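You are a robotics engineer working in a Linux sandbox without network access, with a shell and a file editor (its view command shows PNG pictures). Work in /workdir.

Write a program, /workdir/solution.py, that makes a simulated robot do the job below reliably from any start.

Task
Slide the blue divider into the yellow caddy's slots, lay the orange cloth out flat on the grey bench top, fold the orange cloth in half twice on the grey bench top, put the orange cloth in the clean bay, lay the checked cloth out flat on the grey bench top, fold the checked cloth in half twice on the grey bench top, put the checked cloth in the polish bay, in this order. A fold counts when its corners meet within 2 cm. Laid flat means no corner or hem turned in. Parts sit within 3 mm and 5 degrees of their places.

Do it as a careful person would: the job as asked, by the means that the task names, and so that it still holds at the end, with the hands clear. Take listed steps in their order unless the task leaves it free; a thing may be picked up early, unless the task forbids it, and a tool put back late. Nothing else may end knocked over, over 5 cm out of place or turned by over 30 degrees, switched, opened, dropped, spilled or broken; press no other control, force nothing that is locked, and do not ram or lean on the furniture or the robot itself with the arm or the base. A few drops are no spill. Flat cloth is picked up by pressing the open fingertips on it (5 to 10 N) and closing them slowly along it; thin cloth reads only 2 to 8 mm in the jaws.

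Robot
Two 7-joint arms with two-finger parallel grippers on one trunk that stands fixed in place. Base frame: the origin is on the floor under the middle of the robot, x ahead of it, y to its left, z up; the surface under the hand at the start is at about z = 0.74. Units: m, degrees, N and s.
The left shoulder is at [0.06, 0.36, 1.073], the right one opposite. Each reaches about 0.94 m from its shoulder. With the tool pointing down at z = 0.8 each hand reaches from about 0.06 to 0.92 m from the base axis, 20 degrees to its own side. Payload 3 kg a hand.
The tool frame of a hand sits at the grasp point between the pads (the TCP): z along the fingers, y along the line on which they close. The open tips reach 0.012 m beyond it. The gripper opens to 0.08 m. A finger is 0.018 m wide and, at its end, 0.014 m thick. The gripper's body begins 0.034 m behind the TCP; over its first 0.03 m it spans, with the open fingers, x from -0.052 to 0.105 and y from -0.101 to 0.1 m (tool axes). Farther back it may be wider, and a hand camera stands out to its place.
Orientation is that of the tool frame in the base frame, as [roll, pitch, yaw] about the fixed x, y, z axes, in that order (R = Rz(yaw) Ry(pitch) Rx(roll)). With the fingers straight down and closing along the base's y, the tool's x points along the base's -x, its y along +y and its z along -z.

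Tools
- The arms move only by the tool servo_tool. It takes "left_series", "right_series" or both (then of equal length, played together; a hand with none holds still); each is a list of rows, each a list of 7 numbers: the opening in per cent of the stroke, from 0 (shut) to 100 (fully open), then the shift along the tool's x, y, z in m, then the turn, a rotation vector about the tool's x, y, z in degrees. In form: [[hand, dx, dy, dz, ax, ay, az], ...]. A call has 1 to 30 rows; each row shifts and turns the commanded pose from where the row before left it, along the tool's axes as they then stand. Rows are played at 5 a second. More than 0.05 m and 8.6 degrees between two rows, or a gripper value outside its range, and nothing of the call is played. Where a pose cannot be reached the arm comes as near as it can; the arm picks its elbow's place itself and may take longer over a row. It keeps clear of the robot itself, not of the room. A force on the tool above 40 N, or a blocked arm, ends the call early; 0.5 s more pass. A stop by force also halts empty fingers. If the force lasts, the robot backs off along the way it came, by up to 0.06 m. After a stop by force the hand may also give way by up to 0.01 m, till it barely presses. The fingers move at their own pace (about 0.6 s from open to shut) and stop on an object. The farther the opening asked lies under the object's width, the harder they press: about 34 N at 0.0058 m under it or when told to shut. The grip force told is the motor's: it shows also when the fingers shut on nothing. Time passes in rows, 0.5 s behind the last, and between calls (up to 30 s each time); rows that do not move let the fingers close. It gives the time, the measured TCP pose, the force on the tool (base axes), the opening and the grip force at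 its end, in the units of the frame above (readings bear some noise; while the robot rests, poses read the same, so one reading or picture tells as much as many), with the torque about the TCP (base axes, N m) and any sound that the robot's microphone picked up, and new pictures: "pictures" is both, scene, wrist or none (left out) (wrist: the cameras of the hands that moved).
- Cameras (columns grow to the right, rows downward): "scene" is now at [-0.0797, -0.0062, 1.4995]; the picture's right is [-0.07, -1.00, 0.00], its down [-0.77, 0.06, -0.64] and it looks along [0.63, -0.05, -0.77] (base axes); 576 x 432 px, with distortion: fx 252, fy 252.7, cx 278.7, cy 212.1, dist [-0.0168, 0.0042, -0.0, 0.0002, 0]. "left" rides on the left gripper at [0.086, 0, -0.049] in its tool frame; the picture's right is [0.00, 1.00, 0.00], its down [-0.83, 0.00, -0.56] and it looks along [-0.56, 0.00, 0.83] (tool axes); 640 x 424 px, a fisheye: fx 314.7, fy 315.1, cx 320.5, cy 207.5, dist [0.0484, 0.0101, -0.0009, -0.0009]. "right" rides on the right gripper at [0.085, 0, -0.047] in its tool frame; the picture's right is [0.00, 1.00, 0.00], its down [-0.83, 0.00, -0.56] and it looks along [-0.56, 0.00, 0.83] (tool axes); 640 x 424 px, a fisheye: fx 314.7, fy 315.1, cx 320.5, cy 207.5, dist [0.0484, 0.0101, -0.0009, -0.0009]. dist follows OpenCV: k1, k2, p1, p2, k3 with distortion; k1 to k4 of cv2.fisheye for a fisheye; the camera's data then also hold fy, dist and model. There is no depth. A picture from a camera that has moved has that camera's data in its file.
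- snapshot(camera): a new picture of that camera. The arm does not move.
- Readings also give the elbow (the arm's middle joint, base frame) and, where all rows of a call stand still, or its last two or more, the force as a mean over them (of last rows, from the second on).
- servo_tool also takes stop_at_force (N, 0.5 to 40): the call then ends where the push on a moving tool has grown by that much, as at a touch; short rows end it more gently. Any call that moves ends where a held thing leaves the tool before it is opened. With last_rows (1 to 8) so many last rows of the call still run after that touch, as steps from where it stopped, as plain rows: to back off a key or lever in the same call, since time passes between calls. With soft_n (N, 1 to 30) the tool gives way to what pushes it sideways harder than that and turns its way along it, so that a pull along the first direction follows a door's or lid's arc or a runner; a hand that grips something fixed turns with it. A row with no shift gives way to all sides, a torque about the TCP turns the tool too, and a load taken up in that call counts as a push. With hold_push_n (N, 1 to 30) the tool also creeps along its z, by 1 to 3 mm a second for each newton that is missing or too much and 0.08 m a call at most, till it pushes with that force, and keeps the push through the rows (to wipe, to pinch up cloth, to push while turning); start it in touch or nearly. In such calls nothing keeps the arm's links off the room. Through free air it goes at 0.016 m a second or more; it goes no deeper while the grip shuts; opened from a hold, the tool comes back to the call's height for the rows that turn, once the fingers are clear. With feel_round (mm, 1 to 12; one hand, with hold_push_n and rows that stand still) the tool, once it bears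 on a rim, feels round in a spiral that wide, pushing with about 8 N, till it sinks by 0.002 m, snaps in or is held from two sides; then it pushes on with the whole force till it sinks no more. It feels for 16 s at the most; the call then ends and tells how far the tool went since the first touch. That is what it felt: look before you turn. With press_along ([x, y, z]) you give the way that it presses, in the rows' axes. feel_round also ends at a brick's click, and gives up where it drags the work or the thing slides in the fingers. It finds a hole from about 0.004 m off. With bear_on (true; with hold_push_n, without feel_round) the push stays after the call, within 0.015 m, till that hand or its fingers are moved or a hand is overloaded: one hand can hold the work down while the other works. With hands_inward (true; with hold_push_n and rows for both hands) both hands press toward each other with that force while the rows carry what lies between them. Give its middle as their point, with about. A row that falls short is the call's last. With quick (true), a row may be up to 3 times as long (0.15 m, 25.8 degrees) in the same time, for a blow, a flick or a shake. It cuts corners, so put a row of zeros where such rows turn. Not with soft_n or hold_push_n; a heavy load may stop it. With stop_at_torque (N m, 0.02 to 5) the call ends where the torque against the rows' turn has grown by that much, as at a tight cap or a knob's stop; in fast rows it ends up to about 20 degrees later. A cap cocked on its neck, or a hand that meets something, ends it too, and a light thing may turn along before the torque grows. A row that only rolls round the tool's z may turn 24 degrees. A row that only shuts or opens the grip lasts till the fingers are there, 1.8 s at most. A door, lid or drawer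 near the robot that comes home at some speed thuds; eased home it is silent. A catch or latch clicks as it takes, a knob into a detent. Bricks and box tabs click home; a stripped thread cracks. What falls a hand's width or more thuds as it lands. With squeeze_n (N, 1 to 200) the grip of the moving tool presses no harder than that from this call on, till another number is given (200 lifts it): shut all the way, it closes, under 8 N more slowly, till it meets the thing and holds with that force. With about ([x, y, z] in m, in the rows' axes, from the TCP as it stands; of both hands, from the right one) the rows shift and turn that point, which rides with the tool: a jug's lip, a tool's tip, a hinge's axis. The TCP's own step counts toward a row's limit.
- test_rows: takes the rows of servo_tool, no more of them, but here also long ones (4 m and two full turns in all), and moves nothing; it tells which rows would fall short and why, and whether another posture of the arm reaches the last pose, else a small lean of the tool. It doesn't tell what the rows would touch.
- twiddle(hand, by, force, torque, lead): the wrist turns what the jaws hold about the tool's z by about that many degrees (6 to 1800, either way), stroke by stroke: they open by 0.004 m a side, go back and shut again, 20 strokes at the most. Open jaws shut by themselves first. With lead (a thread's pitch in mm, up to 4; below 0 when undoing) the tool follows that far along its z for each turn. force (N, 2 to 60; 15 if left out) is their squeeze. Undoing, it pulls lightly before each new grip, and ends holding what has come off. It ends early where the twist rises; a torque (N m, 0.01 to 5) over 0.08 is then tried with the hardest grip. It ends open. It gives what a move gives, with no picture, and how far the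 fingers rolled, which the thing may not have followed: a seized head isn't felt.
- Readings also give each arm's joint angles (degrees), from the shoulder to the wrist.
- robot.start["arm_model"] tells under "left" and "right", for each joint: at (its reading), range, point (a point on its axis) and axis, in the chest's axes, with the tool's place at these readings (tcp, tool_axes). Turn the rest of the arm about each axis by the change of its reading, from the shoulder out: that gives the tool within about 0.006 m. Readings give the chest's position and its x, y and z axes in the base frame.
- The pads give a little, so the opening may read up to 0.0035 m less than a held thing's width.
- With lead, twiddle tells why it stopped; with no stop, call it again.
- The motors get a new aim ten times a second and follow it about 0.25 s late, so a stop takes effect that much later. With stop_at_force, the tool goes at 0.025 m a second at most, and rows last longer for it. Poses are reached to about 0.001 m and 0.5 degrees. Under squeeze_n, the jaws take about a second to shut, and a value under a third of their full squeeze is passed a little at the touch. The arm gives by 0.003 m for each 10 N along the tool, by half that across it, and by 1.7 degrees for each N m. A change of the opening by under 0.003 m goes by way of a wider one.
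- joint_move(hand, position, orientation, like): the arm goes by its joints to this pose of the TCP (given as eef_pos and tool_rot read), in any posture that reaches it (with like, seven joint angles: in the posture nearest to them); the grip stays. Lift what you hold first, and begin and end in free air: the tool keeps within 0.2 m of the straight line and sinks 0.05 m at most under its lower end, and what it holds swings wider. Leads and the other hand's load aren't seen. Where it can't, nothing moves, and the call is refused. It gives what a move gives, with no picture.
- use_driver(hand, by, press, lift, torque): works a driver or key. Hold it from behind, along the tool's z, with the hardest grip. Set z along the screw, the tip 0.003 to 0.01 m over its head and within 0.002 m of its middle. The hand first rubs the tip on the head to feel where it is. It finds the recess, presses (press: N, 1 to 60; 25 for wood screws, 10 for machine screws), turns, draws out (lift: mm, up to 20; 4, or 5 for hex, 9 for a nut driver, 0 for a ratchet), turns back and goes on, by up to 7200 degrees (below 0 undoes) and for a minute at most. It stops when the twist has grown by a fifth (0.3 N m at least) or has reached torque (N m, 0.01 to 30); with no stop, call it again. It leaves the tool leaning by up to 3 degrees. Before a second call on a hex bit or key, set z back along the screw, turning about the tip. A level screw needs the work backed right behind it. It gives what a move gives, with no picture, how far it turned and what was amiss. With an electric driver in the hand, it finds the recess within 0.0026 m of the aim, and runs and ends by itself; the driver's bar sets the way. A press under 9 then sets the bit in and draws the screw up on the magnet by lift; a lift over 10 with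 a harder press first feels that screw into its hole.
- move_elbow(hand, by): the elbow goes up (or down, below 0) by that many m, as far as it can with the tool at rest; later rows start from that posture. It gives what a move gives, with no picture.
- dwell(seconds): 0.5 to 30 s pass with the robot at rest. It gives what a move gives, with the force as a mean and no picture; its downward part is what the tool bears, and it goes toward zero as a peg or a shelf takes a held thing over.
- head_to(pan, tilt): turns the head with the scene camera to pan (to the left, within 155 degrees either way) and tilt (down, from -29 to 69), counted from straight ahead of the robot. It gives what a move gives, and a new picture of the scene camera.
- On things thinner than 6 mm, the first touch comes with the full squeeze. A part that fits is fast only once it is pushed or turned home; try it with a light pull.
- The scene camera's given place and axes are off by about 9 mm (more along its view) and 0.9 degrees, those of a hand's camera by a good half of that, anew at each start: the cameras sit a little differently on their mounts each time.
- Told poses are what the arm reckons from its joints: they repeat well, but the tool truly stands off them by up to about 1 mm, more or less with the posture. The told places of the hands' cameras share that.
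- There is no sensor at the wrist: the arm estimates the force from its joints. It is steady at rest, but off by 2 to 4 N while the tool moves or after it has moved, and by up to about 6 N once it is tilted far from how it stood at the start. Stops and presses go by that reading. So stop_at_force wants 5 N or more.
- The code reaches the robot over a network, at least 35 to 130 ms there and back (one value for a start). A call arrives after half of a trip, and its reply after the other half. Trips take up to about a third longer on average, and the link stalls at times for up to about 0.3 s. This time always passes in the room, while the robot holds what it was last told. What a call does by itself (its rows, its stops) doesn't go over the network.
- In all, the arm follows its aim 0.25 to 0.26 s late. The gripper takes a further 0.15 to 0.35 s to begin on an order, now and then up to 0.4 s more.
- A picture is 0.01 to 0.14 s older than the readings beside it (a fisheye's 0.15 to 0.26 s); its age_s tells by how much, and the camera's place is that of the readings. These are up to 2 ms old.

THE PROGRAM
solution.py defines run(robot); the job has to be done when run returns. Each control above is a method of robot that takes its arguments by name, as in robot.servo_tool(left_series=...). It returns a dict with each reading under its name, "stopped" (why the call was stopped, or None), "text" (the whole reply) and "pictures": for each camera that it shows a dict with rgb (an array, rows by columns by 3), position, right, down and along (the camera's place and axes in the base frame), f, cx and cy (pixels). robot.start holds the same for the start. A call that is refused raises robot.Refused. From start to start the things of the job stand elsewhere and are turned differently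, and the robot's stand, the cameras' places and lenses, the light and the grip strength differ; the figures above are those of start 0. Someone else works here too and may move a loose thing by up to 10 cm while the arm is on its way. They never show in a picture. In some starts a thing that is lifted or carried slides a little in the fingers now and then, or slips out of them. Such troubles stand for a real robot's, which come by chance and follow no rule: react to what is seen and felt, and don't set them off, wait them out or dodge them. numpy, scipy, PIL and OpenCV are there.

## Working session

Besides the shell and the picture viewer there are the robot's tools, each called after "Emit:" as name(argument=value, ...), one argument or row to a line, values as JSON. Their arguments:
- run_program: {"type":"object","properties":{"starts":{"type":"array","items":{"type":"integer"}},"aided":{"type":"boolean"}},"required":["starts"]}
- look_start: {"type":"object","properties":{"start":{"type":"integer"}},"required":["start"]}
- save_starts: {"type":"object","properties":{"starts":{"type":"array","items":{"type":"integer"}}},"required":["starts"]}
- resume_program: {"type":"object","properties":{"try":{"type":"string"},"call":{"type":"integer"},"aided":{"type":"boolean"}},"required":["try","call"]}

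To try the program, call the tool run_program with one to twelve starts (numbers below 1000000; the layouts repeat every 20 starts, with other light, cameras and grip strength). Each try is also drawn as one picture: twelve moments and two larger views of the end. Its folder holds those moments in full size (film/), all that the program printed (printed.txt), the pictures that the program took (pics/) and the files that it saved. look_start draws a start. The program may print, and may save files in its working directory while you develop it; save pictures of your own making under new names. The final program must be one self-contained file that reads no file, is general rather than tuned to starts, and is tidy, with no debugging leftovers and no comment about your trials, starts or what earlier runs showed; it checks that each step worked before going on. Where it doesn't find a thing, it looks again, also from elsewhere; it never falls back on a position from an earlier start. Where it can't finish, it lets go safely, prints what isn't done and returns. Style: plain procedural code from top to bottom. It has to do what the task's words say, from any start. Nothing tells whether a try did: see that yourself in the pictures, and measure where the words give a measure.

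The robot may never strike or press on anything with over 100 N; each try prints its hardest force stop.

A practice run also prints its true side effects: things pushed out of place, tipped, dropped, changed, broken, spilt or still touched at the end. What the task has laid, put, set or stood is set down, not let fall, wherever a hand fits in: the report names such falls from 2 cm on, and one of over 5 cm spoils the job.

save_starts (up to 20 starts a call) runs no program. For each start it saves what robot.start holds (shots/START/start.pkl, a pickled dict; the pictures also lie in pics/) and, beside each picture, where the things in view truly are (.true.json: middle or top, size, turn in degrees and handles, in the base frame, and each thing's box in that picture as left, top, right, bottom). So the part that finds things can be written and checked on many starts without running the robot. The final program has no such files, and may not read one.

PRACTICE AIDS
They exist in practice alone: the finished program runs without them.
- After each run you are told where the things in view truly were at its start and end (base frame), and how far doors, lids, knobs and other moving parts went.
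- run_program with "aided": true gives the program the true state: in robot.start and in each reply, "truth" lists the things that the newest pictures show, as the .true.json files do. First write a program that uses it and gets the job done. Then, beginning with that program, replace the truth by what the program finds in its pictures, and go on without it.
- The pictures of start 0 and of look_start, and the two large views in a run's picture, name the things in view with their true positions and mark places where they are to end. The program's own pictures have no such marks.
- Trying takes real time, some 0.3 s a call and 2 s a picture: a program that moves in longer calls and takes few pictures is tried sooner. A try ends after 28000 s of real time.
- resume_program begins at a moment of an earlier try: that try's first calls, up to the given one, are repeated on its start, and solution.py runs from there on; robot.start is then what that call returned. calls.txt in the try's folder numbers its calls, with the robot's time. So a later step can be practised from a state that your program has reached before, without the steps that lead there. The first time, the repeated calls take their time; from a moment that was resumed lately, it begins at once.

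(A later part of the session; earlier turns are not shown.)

```bash
cd /workdir; cat src/70_fold.py src/90_run.py; cat dev/x22.py dev/aid.py
```

```text
# ---------------------------------------------------------------- folding and putting away
# A fold is made by lifting the cloth along its middle, so that it hangs in two halves, and laying it down again.

def crease_holds(corners, insets=(0.018, 0.018)):
    """Holds for both hands at the middles of the left and the right side."""
    left, right = (corners[0] + corners[3]) / 2, (corners[1] + corners[2]) / 2
    inward = unit(right - left)
    return pair_holds(left + insets[0] * inward, right - insets[1] * inward)


def lift_crease(holds, opening, press, least):
    """Pinches the cloth into a ridge and lifts it by that. True if both hands have it.

    A ridge that is too thin lacks a layer, one that is too thick is no clean crease: it is smoothed out again.
    """
    opening += W["chance"].uniform(-0.001, 0.001)
    if not holds or not pinch(holds, opening, press):
        return False
    cl(W["name"], "gathered", "left")  #DEV
    if not all(least < width(hand) < 0.0055 for hand in HANDS):
        play({hand: [raised(pose(hand), -0.002 - 0.0002 * (i % 2)) for i in range(10)] for hand in HANDS}, np.linspace(0.01, opening + 0.014, 10), True)
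        move({hand: raised(pose(hand), 0.03) for hand in HANDS}, step=0.01)
        log("RESTORED")  #DEV
        return False
    if hoist(HANDS, CLOTH / 2):
        say("hoisted")  #DEV
        return True
    set_down(HANDS)
    return False


def folded(outline, size, ahead, slack):
    """The corners of the cloth, if it lies as a rectangle of this size with its layers on each other within the slack."""
    if outline is None:
        return None
    corners, blunt, stray = measure(outline, size, ahead)
    excess = sides_of(corners) - np.tile(size[::-1], 2)
    fine = (excess < np.tile(slack[::-1], 2)).all() and excess.min() > -0.016 and blunt < 0.014 and stray < 0.011
    log("FOLDED", fine, "blunt %.0f stray %.0f" % (1000 * blunt, 1000 * stray), "quad", np.round(1000 * sides_of(corners)), "PAIRS", pairs(W["name"]))  #DEV
    return corners if fine else None


def as_strip(name):
    return folded(look_at(name), np.array([CLOTH, CLOTH / 2]), 35, [0.014, 0.006])


def fold_first(name, corners):
    """Halves the flat cloth and leaves it aslant, so that both hands reach across it. Gives its corners."""
    holds = crease_holds(corners)
    if not lift_crease(holds, 0.047, PRESS, 0.0015):
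        return None
    gap, course = gap_of(holds), []
    pivot = np.array([max(W["front"] + 0.10, 0.435), lane() - gap - 0.02])
    for turn, height in ((0, 0.025), (18, 0.015), (36, 0.012), (55, 0.01)):
        spot = pivot + (gap + 0.02) * toward(90 - turn)
        too_far = max(0.0, np.linalg.norm(spot - SHOULDER["left"]) - 0.785)
        course.append((*spot, height, -np.degrees(too_far / 0.2), -90 - turn))
    W["seen"][name] = pivot + [0.08, 0.13]
    return as_strip(name) if draw_in(gap, CLOTH / 2, course) else None


def fold_second(name, corners):
    """Halves the cloth again, across its first crease. Gives its corners: the hems lie left and near."""
    end = max(W["front"] + 0.17, 0.45)
    for _ in range(4):
        holds = crease_holds(corners, (0.02, 0.016))
        if lift_crease(holds, 0.044, 0.005, 0.0028):
            W["seen"][name] = np.array([end - 0.05, lane() - gap_of(holds) / 2])
            if not draw_in(gap_of(holds), CLOTH / 2, [(end - 0.06, lane(), 0.03), (end, lane(), 0.018)]):
                return None
            return folded(look_at(name), np.full(2, CLOTH / 2), 0, [0.008, 0.014])
        corners = as_strip(name)
        if corners is None:
            return None
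    return None


def take_folded(name, corners):
    """Pins the folded cloth with one fingertip and pushes its last crease up against that finger with the other.

    Gives the direction from that crease to the hems, if all layers are in the fingers.
    """
    for _ in range(3):
        inward, depth, opening = unit(corners[3] - corners[0]), 0.03, 0.036
        heading = wrap(bearing(inward) - 90, -90, 180)
        spot = corners[0] + 0.043 * unit(corners[1] - corners[0]) + (depth - opening / 2) * inward
        if pinch({"left": (spot, heading, 0.0, 1.5 * toward(heading + 90) @ inward)}, opening, 0.003, inward):
            cl(name, "edge", "left")  #DEV
            if 0.003 < width("left") < 0.0075:
                return inward
            let_go(["left"])
        corners = folded(look_at(name), np.full(2, CLOTH / 2), 0, [0.008, 0.014])
        if corners is None:
            return None
    return None


def stow(name, bay, corners):
    """Lays the folded cloth into its bay: it is drawn in over the caddy's rim, which keeps its layers together."""
    middle = W["bay"][bay]
    find_caddy(view_from("left", lens_at(*in_caddy(0), 1.15, -90)))
    inward = take_folded(name, corners)
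    if inward is None:
        return False
    along, sense, length, start = middle + np.copysign(0.016, middle), -np.sign(middle), 0.12, pose("left")

    def over(across, height):
        return above(in_caddy(along, sense * across), height, W["caddy"][2] - 180 * (middle > 0))

    peel = [above(start[:2] + part * length * inward, height, start[3]) for part, height in ((0.3, 0.65 * length), (0.7, length + 0.02))]
    if not (move({"left": peel}, step=0.02, rest=1) and held(["left"])):
        set_down(["left"])
        return False
    move({"left": [raised(pose("left"), 0.08), over(-0.165, length + 0.10), over(-0.165, length + 0.038)]}, step=0.03, rest=2)
    say("over bay", ["left"]); cl(name, "hang", "left")  #DEV
    arc = [over(-0.098 + (length - 0.018) * np.sin(a), CADDY[2] + (length - 0.018) * np.cos(a)) for a in (0, 0.4, 0.8, 1.2)]
    move({"left": [*arc, over(length - 0.095, 0.04), over(length - 0.066, 0.016)]}, step=0.015)
    say("in bay", ["left"])  #DEV
    grip(["left"], 0.035)
    move({"left": raised(pose("left"), 0.10)}, step=0.02)
    W["seen"][name] = in_caddy(middle)
    return stowed(name, bay)


def stowed(name, bay):
    """Looks whether the cloth lies folded, wholly inside its bay."""
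    outline, _ = cloth_in(view_from("left", lens_at(*in_caddy(W["bay"][bay]), 1.05, -90)), name, 0.011)
    cl(name, "stowed")  #DEV
    if outline is None:
        return False
    points = by_caddy(outline) - [W["bay"][bay], 0]
    sides = np.array(cv2.minAreaRect(points.astype(np.float32))[1])
    log("STOWED", np.round(1000 * sides), "out", np.round(1000 * np.abs(points).max(0)), "area %.2f" % (4 * area_of(outline) / CLOTH ** 2), "PAIRS", pairs(name))  #DEV
    return np.abs(points).max() < 0.103 and sides.max() < 0.165 and area_of(outline) > 0.78 * (CLOTH / 2) ** 2


def put_away(name, bay):
    """Lays the cloth flat, folds it twice and stows it; after a step that fails it begins afresh."""
    W["name"] = name  #DEV
    while True:
        corners = lay_flat(name)
        if corners is None:
            return False
        for fold in (fold_first, fold_second):
            log(fold.__name__.upper(), name, corners is not None)  #DEV
            corners = None if corners is None else fold(name, corners)
        if corners is not None and stow(name, bay, corners):
            return True


# ---------------------------------------------------------------- the job

def work():
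    """Does the steps in their order. Gives what is left undone, if anything."""
    if not survey():
        return "everything: the caddy was not found"
    if not fit_divider():
        return "the divider and both cloths"
    say("DIVIDER DONE")  #DEV
    W["name"] = "checked"  #DEV
    clear_away("checked")
    if not put_away("orange", "clean"):
        return "the orange cloth and the checked cloth"
    say("ORANGE DONE")  #DEV
    if not put_away("checked", "polish"):
        return "the checked cloth"
    say("CHECKED DONE")  #DEV
    return None


def run(robot):
    robot = Spy(robot)  #DEV
    W.update(robot=robot, now=robot.start, sunk={}, seen={}, opening=dict.fromkeys(HANDS, STROKE), chance=np.random.default_rng(0),
             mount={camera: np.zeros(6) for camera in ("scene", *HANDS)}, divider=(np.zeros(3), np.eye(3)))
    undone = work()
    if "caddy" in W:
        travel({hand: raised(resting(hand), 0.08) for hand in HANDS})
    print("Not done: " + undone if undone else "Done.")
def stroke(start, gap, press, stride=0.005):
    gaps=[gap,*np.linspace(gap,0,int(gap/stride)+2),0,0]
    for h in start: W["opening"][h]=gap
    return play({h:[raised(start[h],-press[h]-0.0002*(i%2)) for i in range(len(gaps))] for h in start}, gaps, True, squeeze_n=30)
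def restore(start,opening):
    move({h:raised(start[h],0.003) for h in start},step=0.015)
    play({h:[raised(start[h],-0.005-0.0002*(i%2)) for i in range(12)] for h in start}, np.linspace(0.006,opening,12), True)
    move({h:raised(start[h],0.03) for h in start},step=0.01)
def attempt(name,kind,hem=0.02,crease=0.016,pl=0.005,pr=0.005,op=0.044,lift=0.06,op2=0.05,finish=False):
    o=look_at(name); corners=measure(o,np.array([CLOTH,CLOTH/2]),35)[0]
    log("TRY",kind,hem,crease,pl,pr,op,lift,op2,"pairs before",pairs(name)[:2])
    holds=crease_holds(corners,(hem,crease)); gap=gap_of(holds); heading=holds["left"][1]
    touch(holds,op); start={h:pose(h) for h in HANDS}
    if kind=="F":
        stroke(start,op,dict(left=pl,right=pr)); say("RESULT"); cl(name,"gathered","left")
        hoist(HANDS,0.04)
    else:
        W["opening"]["left"]=op2
        move({"left":start["left"]+[*(-0.03*toward(heading)),0.02,0,0,0]})
        stroke({"right":start["right"]},op,dict(right=pr)); say("right")
        L=CLOTH/2-crease; inw=L-np.sqrt(L*L-lift*lift)
        move({"right":start["right"]+[*(-inw*toward(heading)),lift,0,10,0]},step=0.015,rest=1); cl(name,"tent","left")
        move({"left":[raised(start["left"],0.02),start["left"]]},step=0.01,rest=1)
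        stroke({"left":start["left"]},op2,dict(left=pl)); say("RESULT"); cl(name,"gathered","left")
        move({h:raised(start[h],lift) for h in HANDS},step=0.015,rest=1)
    say("LIFTED"); cl(name,"lifted","left"); log("PAIRS",pairs(name)[:2])
    if finish:
        end=max(W["front"]+0.17,0.45); hoist(HANDS,0.09)
        W["seen"][name]=np.array([end-0.05,lane()-gap/2])
        draw_in(gap,CLOTH/2,[(end-0.06,lane(),0.03),(end,lane(),0.018)])
        folded(look_at(name),np.full(2,CLOTH/2),0,[0.008,0.014])
    else: restore(start,0.078)
def run(robot):
    name=resume(robot); W["opening"].update(left=STROKE,right=STROKE)
    for a in OVER["tries"]: attempt(name,**a)

import time
STARTS={0: [0.543, 0.2934, 0.9866], 1: [0.4734, 0.2556, 1.0824], 2: [0.5218, 0.212, 1.0417], 3: [0.5691, 0.2068, 1.0203], 4: [0.5251, 0.1282, 0.9927], 5: [0.6208, 0.2337, 1.0762], 6: [0.5815, 0.1917, 0.9908], 7: [0.5793, 0.2485, 0.992], 8: [0.5557, 0.1659, 1.095], 9: [0.6393, 0.2428, 1.0041], 10: [0.4792, 0.0734, 0.9965], 11: [0.6127, 0.2671, 1.0768], 12: [0.5164, 0.1738, 1.0063], 13: [0.5843, 0.2169, 1.0846], 14: [0.6298, 0.282, 1.0693], 15: [0.5476, 0.2002, 1.0675], 16: [0.5257, 0.1527, 0.9993], 17: [0.534, 0.1495, 1.0515], 18: [0.5488, 0.2823, 1.0899], 19: [0.6439, 0.2283, 1.0689]}
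LOG=open("log.txt","w")
T0=time.time()
def log(*a):
    print(*a,file=LOG,flush=True)
def start_no():
    p=np.array(W["robot"].start["left_eef_pos"])
    return min(STARTS,key=lambda i:np.linalg.norm(p-STARTS[i]))
TR={}
def note(r):
    if r and r.get("truth"):
        for o in r["truth"]: TR[o["name"]]=o
def truth(name):
    t=TR.get(name)
    if name=="blue divider" and t: return (t["centre"],t["yaw"],t["tilt"])
    if name=="yellow wiper caddy" and not t: return {"centre":None}
    return t
class Spy:
    def __init__(s,r):
        s.r=r; s.start=r.start; s.Refused=r.Refused; s.n=0; note(r.start)
    def __getattr__(s,k):
        f=getattr(s.r,k)
        def g(**kw):
            out=f(**kw); s.n+=1; note(out)
            if out.get("stopped") and "as much as was asked" not in out["stopped"]: log("   STOP call",s.n,out["stopped"][:150])
            return out
        return g

def say(tag="",hands=("left","right")):
    n = W["now"]
    log(tag, "#%d t=%.0f(%.0f)" % (W["robot"].n,n["clock"],time.time()-T0), *["| %s %s F%s w%.1f" % (h[0].upper(), np.round(n[h + "_eef_pos"],4).tolist(), n[h + "_wrist_force"], 1000*n[h + "_grip_width"]) for h in hands], "elb %.2f" % (n["right_elbow"][1]-W.get("wall",0)), np.round(n["right_joint angles"]).astype(int).tolist())
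def cl(name,tag="",cam=None):
    if cam and TR: photo(cam)
    t = truth(name+" cloth")
    if not t: return
    c=np.array(t["own_corners"])
    log("   ",tag, name[:3], np.round(c*1000).astype(int).tolist(), "open",t["lies_open"], "top",t["top_z"],"sides",np.round(1000*np.linalg.norm(c-np.roll(c,-1,0),axis=1)).astype(int).tolist())
    return c
SHOT=[0]
def snapshot_log(name,outline):
    import pickle
    SHOT[0]+=1
    say("look%02d"%SHOT[0],[])
    cl(name,"seen")
    x0,y0=W["front"]-0.03,W["wall"]
    v,_=top_view(W["picture"],(x0,x0+0.56),(y0,y0+0.72),BENCH+0.003,0.0015)
    v=np.clip(balanced(v)*130,0,255).astype(np.uint8)[:,:,::-1].copy()
    px=lambda p:(int((p[1]-y0)/0.0015),int((p[0]-x0)/0.0015))
    if outline is not None:
        for p in outline[::3]: cv2.circle(v,px(p),0,(255,255,0),-1)
    t=truth(name+" cloth")
    if t:
        for p in t["own_corners"]: cv2.circle(v,px(p),3,(0,255,255),1)
    cv2.imwrite("top%02d.png"%SHOT[0],v[::-1,::-1])
    pickle.dump(dict(name=name,outline=outline,truth=t,call=W["robot"].n,W={k:W[k] for k in ("front","wall","caddy","mount","picture")}),open("top%02d.pkl"%SHOT[0],"wb"))
def tr(name=None):
    return np.array(truth((name or W["name"])+" cloth")["own_corners"])
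def off_true(points):
    if not truth(W["name"]+" cloth"): return None
    return np.round(1000*np.linalg.norm(tr()[None,:,:2]-np.array(points)[:,None],axis=2).min(1))
def pairs(name):
    if not truth(name+" cloth"): return None
    t=tr(name); return np.round(np.sort([np.linalg.norm(p-q) for k,p in enumerate(t) for q in t[:k]])*1000)

PATIENCE=850
```

```bash
cd /workdir; cat src/40_cloth.py src/60_flat.py
```

```text
# ---------------------------------------------------------------- cloths in pictures

def cloth_in(picture, name, height=0.003):
    """The cloth's outline at this height over the bench, as points 4 mm apart, and whether all of it shows."""
    cell, x0, y0 = 0.002, W["front"] - 0.06, W["wall"] + 0.004
    view, clear = top_view(picture, (x0, x0 + 0.74), (y0, W["caddy"][1] + 0.35), BENCH + height, cell)
    tone = cv2.GaussianBlur(balanced(view), (0, 0), 0.6)
    red, green, blue = np.moveaxis(tone / (tone.mean(2, keepdims=True) + 0.03), 2, 0)
    orange = (red - green > 0.42) & (green > 0.9 * blue)
    if name == "orange":
        mask = orange & (green < 0.66 * red)
    else:
        squares = clear & (green - red > 0.10) & (green - blue > 0.06)
        foreign = grown(orange | (green - blue > 0.45) | (blue - green > 0.2), 3)
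        mask = (green - blue > 0.045) & grown(squares, 16) & ~foreign
    mask = cv2.morphologyEx((mask & clear).astype(np.uint8), cv2.MORPH_OPEN, np.ones((3, 3), np.uint8))
    parts = blobs(mask, 600)
    if not parts:
        return None, False
    part = filled(parts[0])
    rim = rim_of(part)[:, ::-1] * cell + [x0, y0]
    rim = np.mean([np.roll(rim, k, 0) for k in (-1, 0, 1)], axis=0)
    way = np.concatenate([[0], np.cumsum(np.linalg.norm(np.diff(rim, axis=0), axis=1))])
    even = np.arange(0, way[-1], 0.004)
    return np.column_stack([np.interp(even, way, rim[:, k]) for k in (0, 1)]), not (grown(part, 3) & ~clear).any()


def area_of(outline):
    return cv2.contourArea(outline.astype(np.float32))


def centre_of(outline):
    m = cv2.moments(outline.astype(np.float32))
    return np.array([m["m10"], m["m01"]]) / m["m00"]


def depth_in(outline, points):
    """How far each point lies inside the outline."""
    ring = outline.astype(np.float32)
    return np.array([cv2.pointPolygonTest(ring, (float(x), float(y)), True) for x, y in points])


def look_at(name):
    """The cloth's outline, seen from above by the right hand; None if it is nowhere to be seen."""
    middle = np.array([W["front"] + 0.22, W["caddy"][1] - 0.37])
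    places = [middle + d for d in ([0, 0], [0.15, -0.25], [0.15, 0.15], [-0.05, 0.28])]
    spot, outline = W["seen"].get(name, middle), None
    for _ in range(6):
        spot, last = np.clip(spot, [0.46, W["wall"] + 0.16], [0.66, W["caddy"][1] - 0.25]), outline
        picture = view_from("right", lens_at(*spot, 1.21, 90))
        W["picture"] = picture  #DEV
        outline, whole = cloth_in(picture, name)
        if outline is not None:
            W["seen"][name] = spot = (outline.min(0) + outline.max(0)) / 2
        elif places:
            spot = places.pop(0)
        if whole or (outline is None and not places) or (outline is not None and last is not None):
            break
    snapshot_log(name, outline)  #DEV
    return outline


def rectangle_around(outline, size, ahead=0.0):
    """The corners of the rectangle of this size whose sides run along most of the outline.

    Seen roughly along the heading ahead, they come as far left, far right, near right, near left; size is (along, across).
    """
    best = (-np.inf, None)
    for heading in ahead + np.arange(-45, 45, 1.0):
        axes = spin(heading)[:2, :2]
        points = outline @ axes
        low, high = np.percentile(points, [3, 97], axis=0)
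        options = np.array([low + size / 2, (low + high) / 2, high - size / 2])
        for middle in ([a, b] for a in options[:, 0] for b in options[:, 1]):
            outside = (np.abs(points - middle) - size / 2).max(1)
            score = np.exp(-(outside / 0.006) ** 2).sum() - (outside > 0.012).sum()
            if score > best[0]:
                best = (score, (middle + np.array([[1, 1], [1, -1], [-1, -1], [-1, 1]]) * size / 2) @ axes.T)
    return best[1]


def trued(outline, corners):
    """The corners at which the outline's sides meet, each side taken as a straight line near the rectangle's."""
    lines = []
    for a, b in zip(corners, np.roll(corners, -1, 0)):
        p, q = (np.median(nearest(outline, a + np.linspace(*part, 15)[:, None] * (b - a)), axis=0) for part in ((0.08, 0.45), (0.55, 0.92)))
        lines.append(np.cross([*p, 1], [*q, 1]))
    meets = np.cross(np.roll(lines, 1, 0), lines)
    return np.clip(meets[:, :2] / (meets[:, 2:] + 1e-12), corners - 0.1, corners + 0.1)


def nearest(outline, points):
    return outline[np.linalg.norm(outline[None] - points[:, None], axis=2).argmin(1)]


def own_corners(outline, corners):
    """The outline's points that stand out farthest toward the rectangle's corners."""
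    outward = corners - corners.mean(0)
    return outline[(outward @ outline.T).argmax(1)]


def sides_of(corners):
    return np.linalg.norm(np.roll(corners, -1, 0) - corners, axis=1)


def measure(outline, size, ahead=0.0):
    """Takes the outline as a four-sided shape of about this size.

    Gives its corners, how far the outline stays from the worst of them, and how far it strays from the sides.
    """
    corners = trued(outline, rectangle_around(outline, size, ahead))
    sides = np.vstack([a + np.linspace(0.1, 0.9, 17)[:, None] * (b - a) for a, b in zip(corners, np.roll(corners, -1, 0))])
    blunt, inside = (np.linalg.norm(nearest(outline, points) - points, axis=1).max() for points in (corners, sides))
    return corners, blunt, max(inside, -depth_in(corners, outline).min())


def tips_of(outline, trail):
    """The outline's tips, each with a guess (0 to 1) whether it is a corner of the cloth.

    What hung lowest is a corner, so the tips that lie farthest along the trail of the last laying count most.
    """
    before, after = np.roll(outline, 6, 0) - outline, np.roll(outline, -6, 0) - outline
    angle = np.abs(wrap(bearing(before.T) - bearing(after.T), 0))
    hull = cv2.convexHull(outline.astype(np.float32))[:, 0]
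    sharpest = angle <= np.min([np.roll(angle, k) for k in range(-5, 6)], axis=0)
    tips = []
    for i in np.flatnonzero(sharpest & (angle < 155) & (depth_in(hull, outline) < 0.008)):
        likely = 0.45 * np.clip((130 - angle[i]) / 35, 0, 1)
        if trail is not None:
            likely += 0.55 * np.clip(1 - ((outline - outline[i]) @ trail).max() / 0.10, 0, 1)
        tips.append((outline[i], likely))
    return tips


# ---------------------------------------------------------------- laying a cloth flat

def stretch(holds, opening, most):
    """Pinches the cloth with both hands, lifts it and draws it taut, at most this wide. Gives the gap between the hands."""
    if not pinch(holds, opening):
        return None
    if hoist(HANDS, 0.08) and carry(gap_of(holds), [(0.58, lane(), 0.27)], step=0.035):
        end = max(lane() - max(gap_of(holds), most), W["wall"] + 0.13)
        move({"right": above([0.58, end], 0.27, 90)}, step=0.004, stop_at_force=6)
        say("taut %.3f" % (lane() - pose("right")[1]))  #DEV
        if held(HANDS):
            return lane() - pose("right")[1] - 0.004
    set_down(HANDS)
    return None


def lay_away(name, gap):
    """Lays the held cloth down away from the robot. Gives the direction in which it trails."""
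    W["seen"][name] = np.array([0.58, lane() - gap / 2])
    return np.array([-1.0, 0.0]) if draw_in(gap, 0.25, [(0.63, lane(), 0.03), (0.69, lane(), 0.01)]) else None


def lay_toward(name, gap):
    """Lays the cloth down toward the robot by the held hem, and lets that hem fall open over the bench's edge."""
    edge, y = W["front"] + 0.012, lane()
    course = [(0.80, y, 0.27, -35), (0.79, y, 0.25, -35), (0.63, y, 0.20, -15), (edge + 0.09, y, 0.06, 25), (edge, y, 0.04, 45)]
    W["seen"][name] = np.array([edge + 0.1, y - gap / 2])
    if carry(gap, course[:2], rest=1) and carry(gap, course[2:], step=0.03):
        say("at edge")  #DEV
        grip(HANDS, 0.035)
        move({hand: pose(hand) + [0.06, 0, 0.08, 0, 0, 0] for hand in HANDS}, step=0.03)
        carry(gap, [(edge + 0.22, y, 0.14, 0)])
    else:
        set_down(HANDS)


def draw_out(name, outline, tips):
    """Lets the cloth hang from one of its tips and draws it out on the bench. Gives the direction in which it trails."""
    centre = centre_of(outline)
    for tip in [*tips, centre, *W["chance"].permutation(outline)[:20]]:
        across = bearing(centre - tip)
        for heading in sorted((wrap(across + turn, 55) for turn in (0, 180, 90, -90)), key=lambda h: abs(h - 60)):
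            spot = spot_near(outline, tip, heading, True)
            if free_at("right", spot, heading):
                log("draw", np.round(spot, 3), round(heading))  #DEV
                start, end = W["wall"] + 0.16, lane() - 0.01
                course = [above([0.52 + 0.07 * t, start + t * (end - start)], height, 90) for t, height in ((0, 0.33), (0.4, 0.25), (0.8, 0.12), (1, 0.012))]
                if not pinch({"right": (spot, heading, 0.0)}, PINCH + 0.01):
                    return None
                fine = hoist(["right"], 0.22) and move({"right": course[0]}, rest=1) and move({"right": course[1:]}, step=0.035)
                (let_go if fine else set_down)(["right"])
                W["seen"][name] = pose("right")[:2] - [0.03, 0.13]
                return np.array([0.0, -1.0])
    fetch(name)
    return None


def fetch(name):
    """Brings a cloth that lies in or beside the caddy back onto the free bench, with the left hand."""
    for along, across in ((0, 0), (0, 0.25), (0.1, -0.2)):
        outline, _ = cloth_in(view_from("left", lens_at(*in_caddy(along, across), 1.15, -90)), name, 0.01)
        if outline is not None:
            break
    else:
        return False
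    spot = by_caddy(centre_of(outline) + W["chance"].normal(0, 0.012, 2))
    if (np.abs(spot) < CADDY[:2] / 2).all():
        spot = np.copysign(np.clip(np.abs(spot), [0.07, 0], [0.15, 0.045]), spot)
    elif (np.abs(spot) < CADDY[:2] / 2 + 0.05).all():
        side = np.argmax(np.abs(spot) - CADDY[:2] / 2)
        spot[side] = np.copysign(CADDY[side] / 2 + 0.05, spot[side])
    heading, spot, goal = W["caddy"][2] - 180 * (spot[0] > 0), in_caddy(*spot), [0.56, lane() - 0.10]
    free = [h for h in (-90, 0, -180, 60) if free_at("left", spot, h)]
    log("fetch", np.round(spot, 3), free)  #DEV
    if pinch({"left": (spot, free[0] if free else heading, 0.0)}, 0.055, level=0.0 if free else 0.011):
        move({"left": [raised(pose("left"), 0.30), above(goal, 0.30, -90), above(goal, 0.03, -90)]}, step=0.03)
        let_go(["left"])
        W["seen"][name] = np.array(goal)
    return True


def clear_away(name):
    """Moves this cloth to the far right, out of the space in which the other one is folded."""
    goal = np.array([0.77, W["wall"] + 0.10])
    for _ in range(3):
        outline = look_at(name)
        if outline is None or not ((outline[:, 0] < 0.78) & (outline[:, 1] > W["wall"] + 0.25)).any():
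            return
        spot = np.clip(centre_of(outline), [0, W["wall"] + 0.125], [0.81, W["caddy"][1] - 0.21])
        if pinch({"right": (spot, 0.0, 0.0)}, 0.06):
            move({"right": [above(spot, 0.19, 0), above(goal, 0.19, -80), above(goal, 0.035, -80)]})
            let_go(["right"])
            W["seen"][name] = goal


def best_holds(outline, trail, doubt):
    """Holds at the two tips that are most likely the ends of one hem; with doubt, chance has a part in the choice."""
    tips, pairs, fingers = tips_of(outline, trail), [], W["chance"].random() < 0.5
    for i, (a, likely_a) in enumerate(tips):
        for b, likely_b in tips[:i]:
            apart, beside = np.linalg.norm(a - b), (outline - a) @ toward(bearing(b - a) + 90)
            score = likely_a + likely_b + 5 * min(apart, CLOTH) - 15 * max(0, apart - CLOTH - 0.015) - 12 * min(beside.max(), -beside.min())
            pairs.append((score + doubt * W["chance"].normal(), a, b))
    for score, a, b in sorted(pairs, key=lambda pair: -pair[0])[:12]:
        holds = tip_holds(outline, a, b, fingers) if score > 0.4 else None
        if holds:
            log("pair score %.2f" % score, "fingers", fingers, np.round(a, 3), np.round(b, 3), "off true", off_true([a, b]))  #DEV
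            return holds
    return None


def smooth(name, outline, tips, doubt):
    """Lays the nearly open cloth down afresh by its best hem, or first turns that hem within reach. False if no hem will do."""
    lack = CLOTH - sides_of(tips)
    cost = (lack - 0.008).clip(0) + [0.003, 0.009, 0, 0.009] + doubt * W["chance"].normal(0, 0.02, 4)
    log("hems", np.round(lack * 1000), np.round(cost * 1000))  #DEV
    for k in [k for k in np.argsort(cost) if abs(lack[k]) < 0.045]:
        a, b = tips[k], tips[(k + 1) % 4]
        along = unit(b - a)
        inward = 0.033 * toward(bearing(along) - 90)
        holds = pair_holds(a + 0.018 * along + inward, b - 0.018 * along + inward)
        if holds:
            log("hem", k, "off true", off_true([a, b]))  #DEV
            gap = stretch(holds, 0.046, CLOTH - 0.03)
            if gap:
                lay_toward(name, gap)
            return True
        centre, goal = centre_of(outline), np.array([0.58, lane() - 0.12])
        holds = pair_holds(centre + 0.105 * toward(-64), centre - 0.105 * toward(-64))
        if holds:
            log("turn", k)  #DEV
            slide(holds, goal - centre, -np.clip(wrap(bearing(along) + 95, 80, 180), 0, 85))
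            W["seen"][name] = goal
            return True
    return False


def lies_flat(outline, leeway):
    """The cloth's corners, if it lies as a whole square with no corner or hem turned in."""
    corners, blunt, stray = measure(outline, np.full(2, CLOTH))
    log("   flat? blunt %.1f stray %.1f" % (1000 * blunt, 1000 * stray), np.round(1000 * sides_of(corners)), "true", off_true(corners))  #DEV
    whole = area_of(outline) > 0.95 * CLOTH ** 2 and np.abs(sides_of(corners) - CLOTH).max() < 0.012 + leeway
    return corners if whole and max(blunt, stray) < 0.0085 + leeway else None


def lay_flat(name):
    """Spreads the cloth until it lies flat where both hands can fold it. Gives its corners."""
    trail, best, stalled, lost = None, 0.0, 0, 0
    while W["now"]["clock"] < PATIENCE and lost < 3:
        outline = look_at(name)
        if outline is None or centre_of(outline)[1] > W["caddy"][1] - 0.13:
            lost += not fetch(name)
            continue
        share, tips = area_of(outline) / CLOTH ** 2, own_corners(outline, rectangle_around(outline, np.full(2, CLOTH)))
        log("state", name, "share %.2f" % share, "stalled", stalled, "open", (truth(name + " cloth") or {}).get("lies_open"))  #DEV
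        holds = tip_holds(outline, tips[0], tips[1], False) if share > 0.65 and outline[:, 0].min() < W["front"] + 0.005 else None
        if holds:
            log("slide")  #DEV
            shift = np.array([max(W["front"] + 0.05, 0.415) + CLOTH - tips[:2, 0].mean(), 0])
            slide(holds, shift)
            W["seen"][name] = W["seen"][name] + shift
            continue
        corners = lies_flat(outline, 0.0005 * min(stalled, 5)) if share > 0.9 else None
        if corners is not None and crease_holds(corners):
            return corners
        stalled = 0 if share > best + 0.03 else stalled + 1
        best = max(best, share)
        if share > 0.72 and stalled % 5 < 4 and smooth(name, outline, tips, 0.12 * min(stalled, 4)):
            trail = None
            continue
        holds = best_holds(outline, trail, 0.2 * min(stalled, 4)) if stalled < 4 or share > 0.72 else None
        if holds:
            gap = stretch(holds, PINCH, 0.35)
            trail = lay_away(name, gap) if gap else None
        else:
            tips = sorted(tips_of(outline, trail), key=lambda tip: -tip[1] + 0.3 * W["chance"].normal())
            trail, best, stalled = draw_out(name, outline, [tip for tip, _ in tips]), 0.0, 0
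    return None
```

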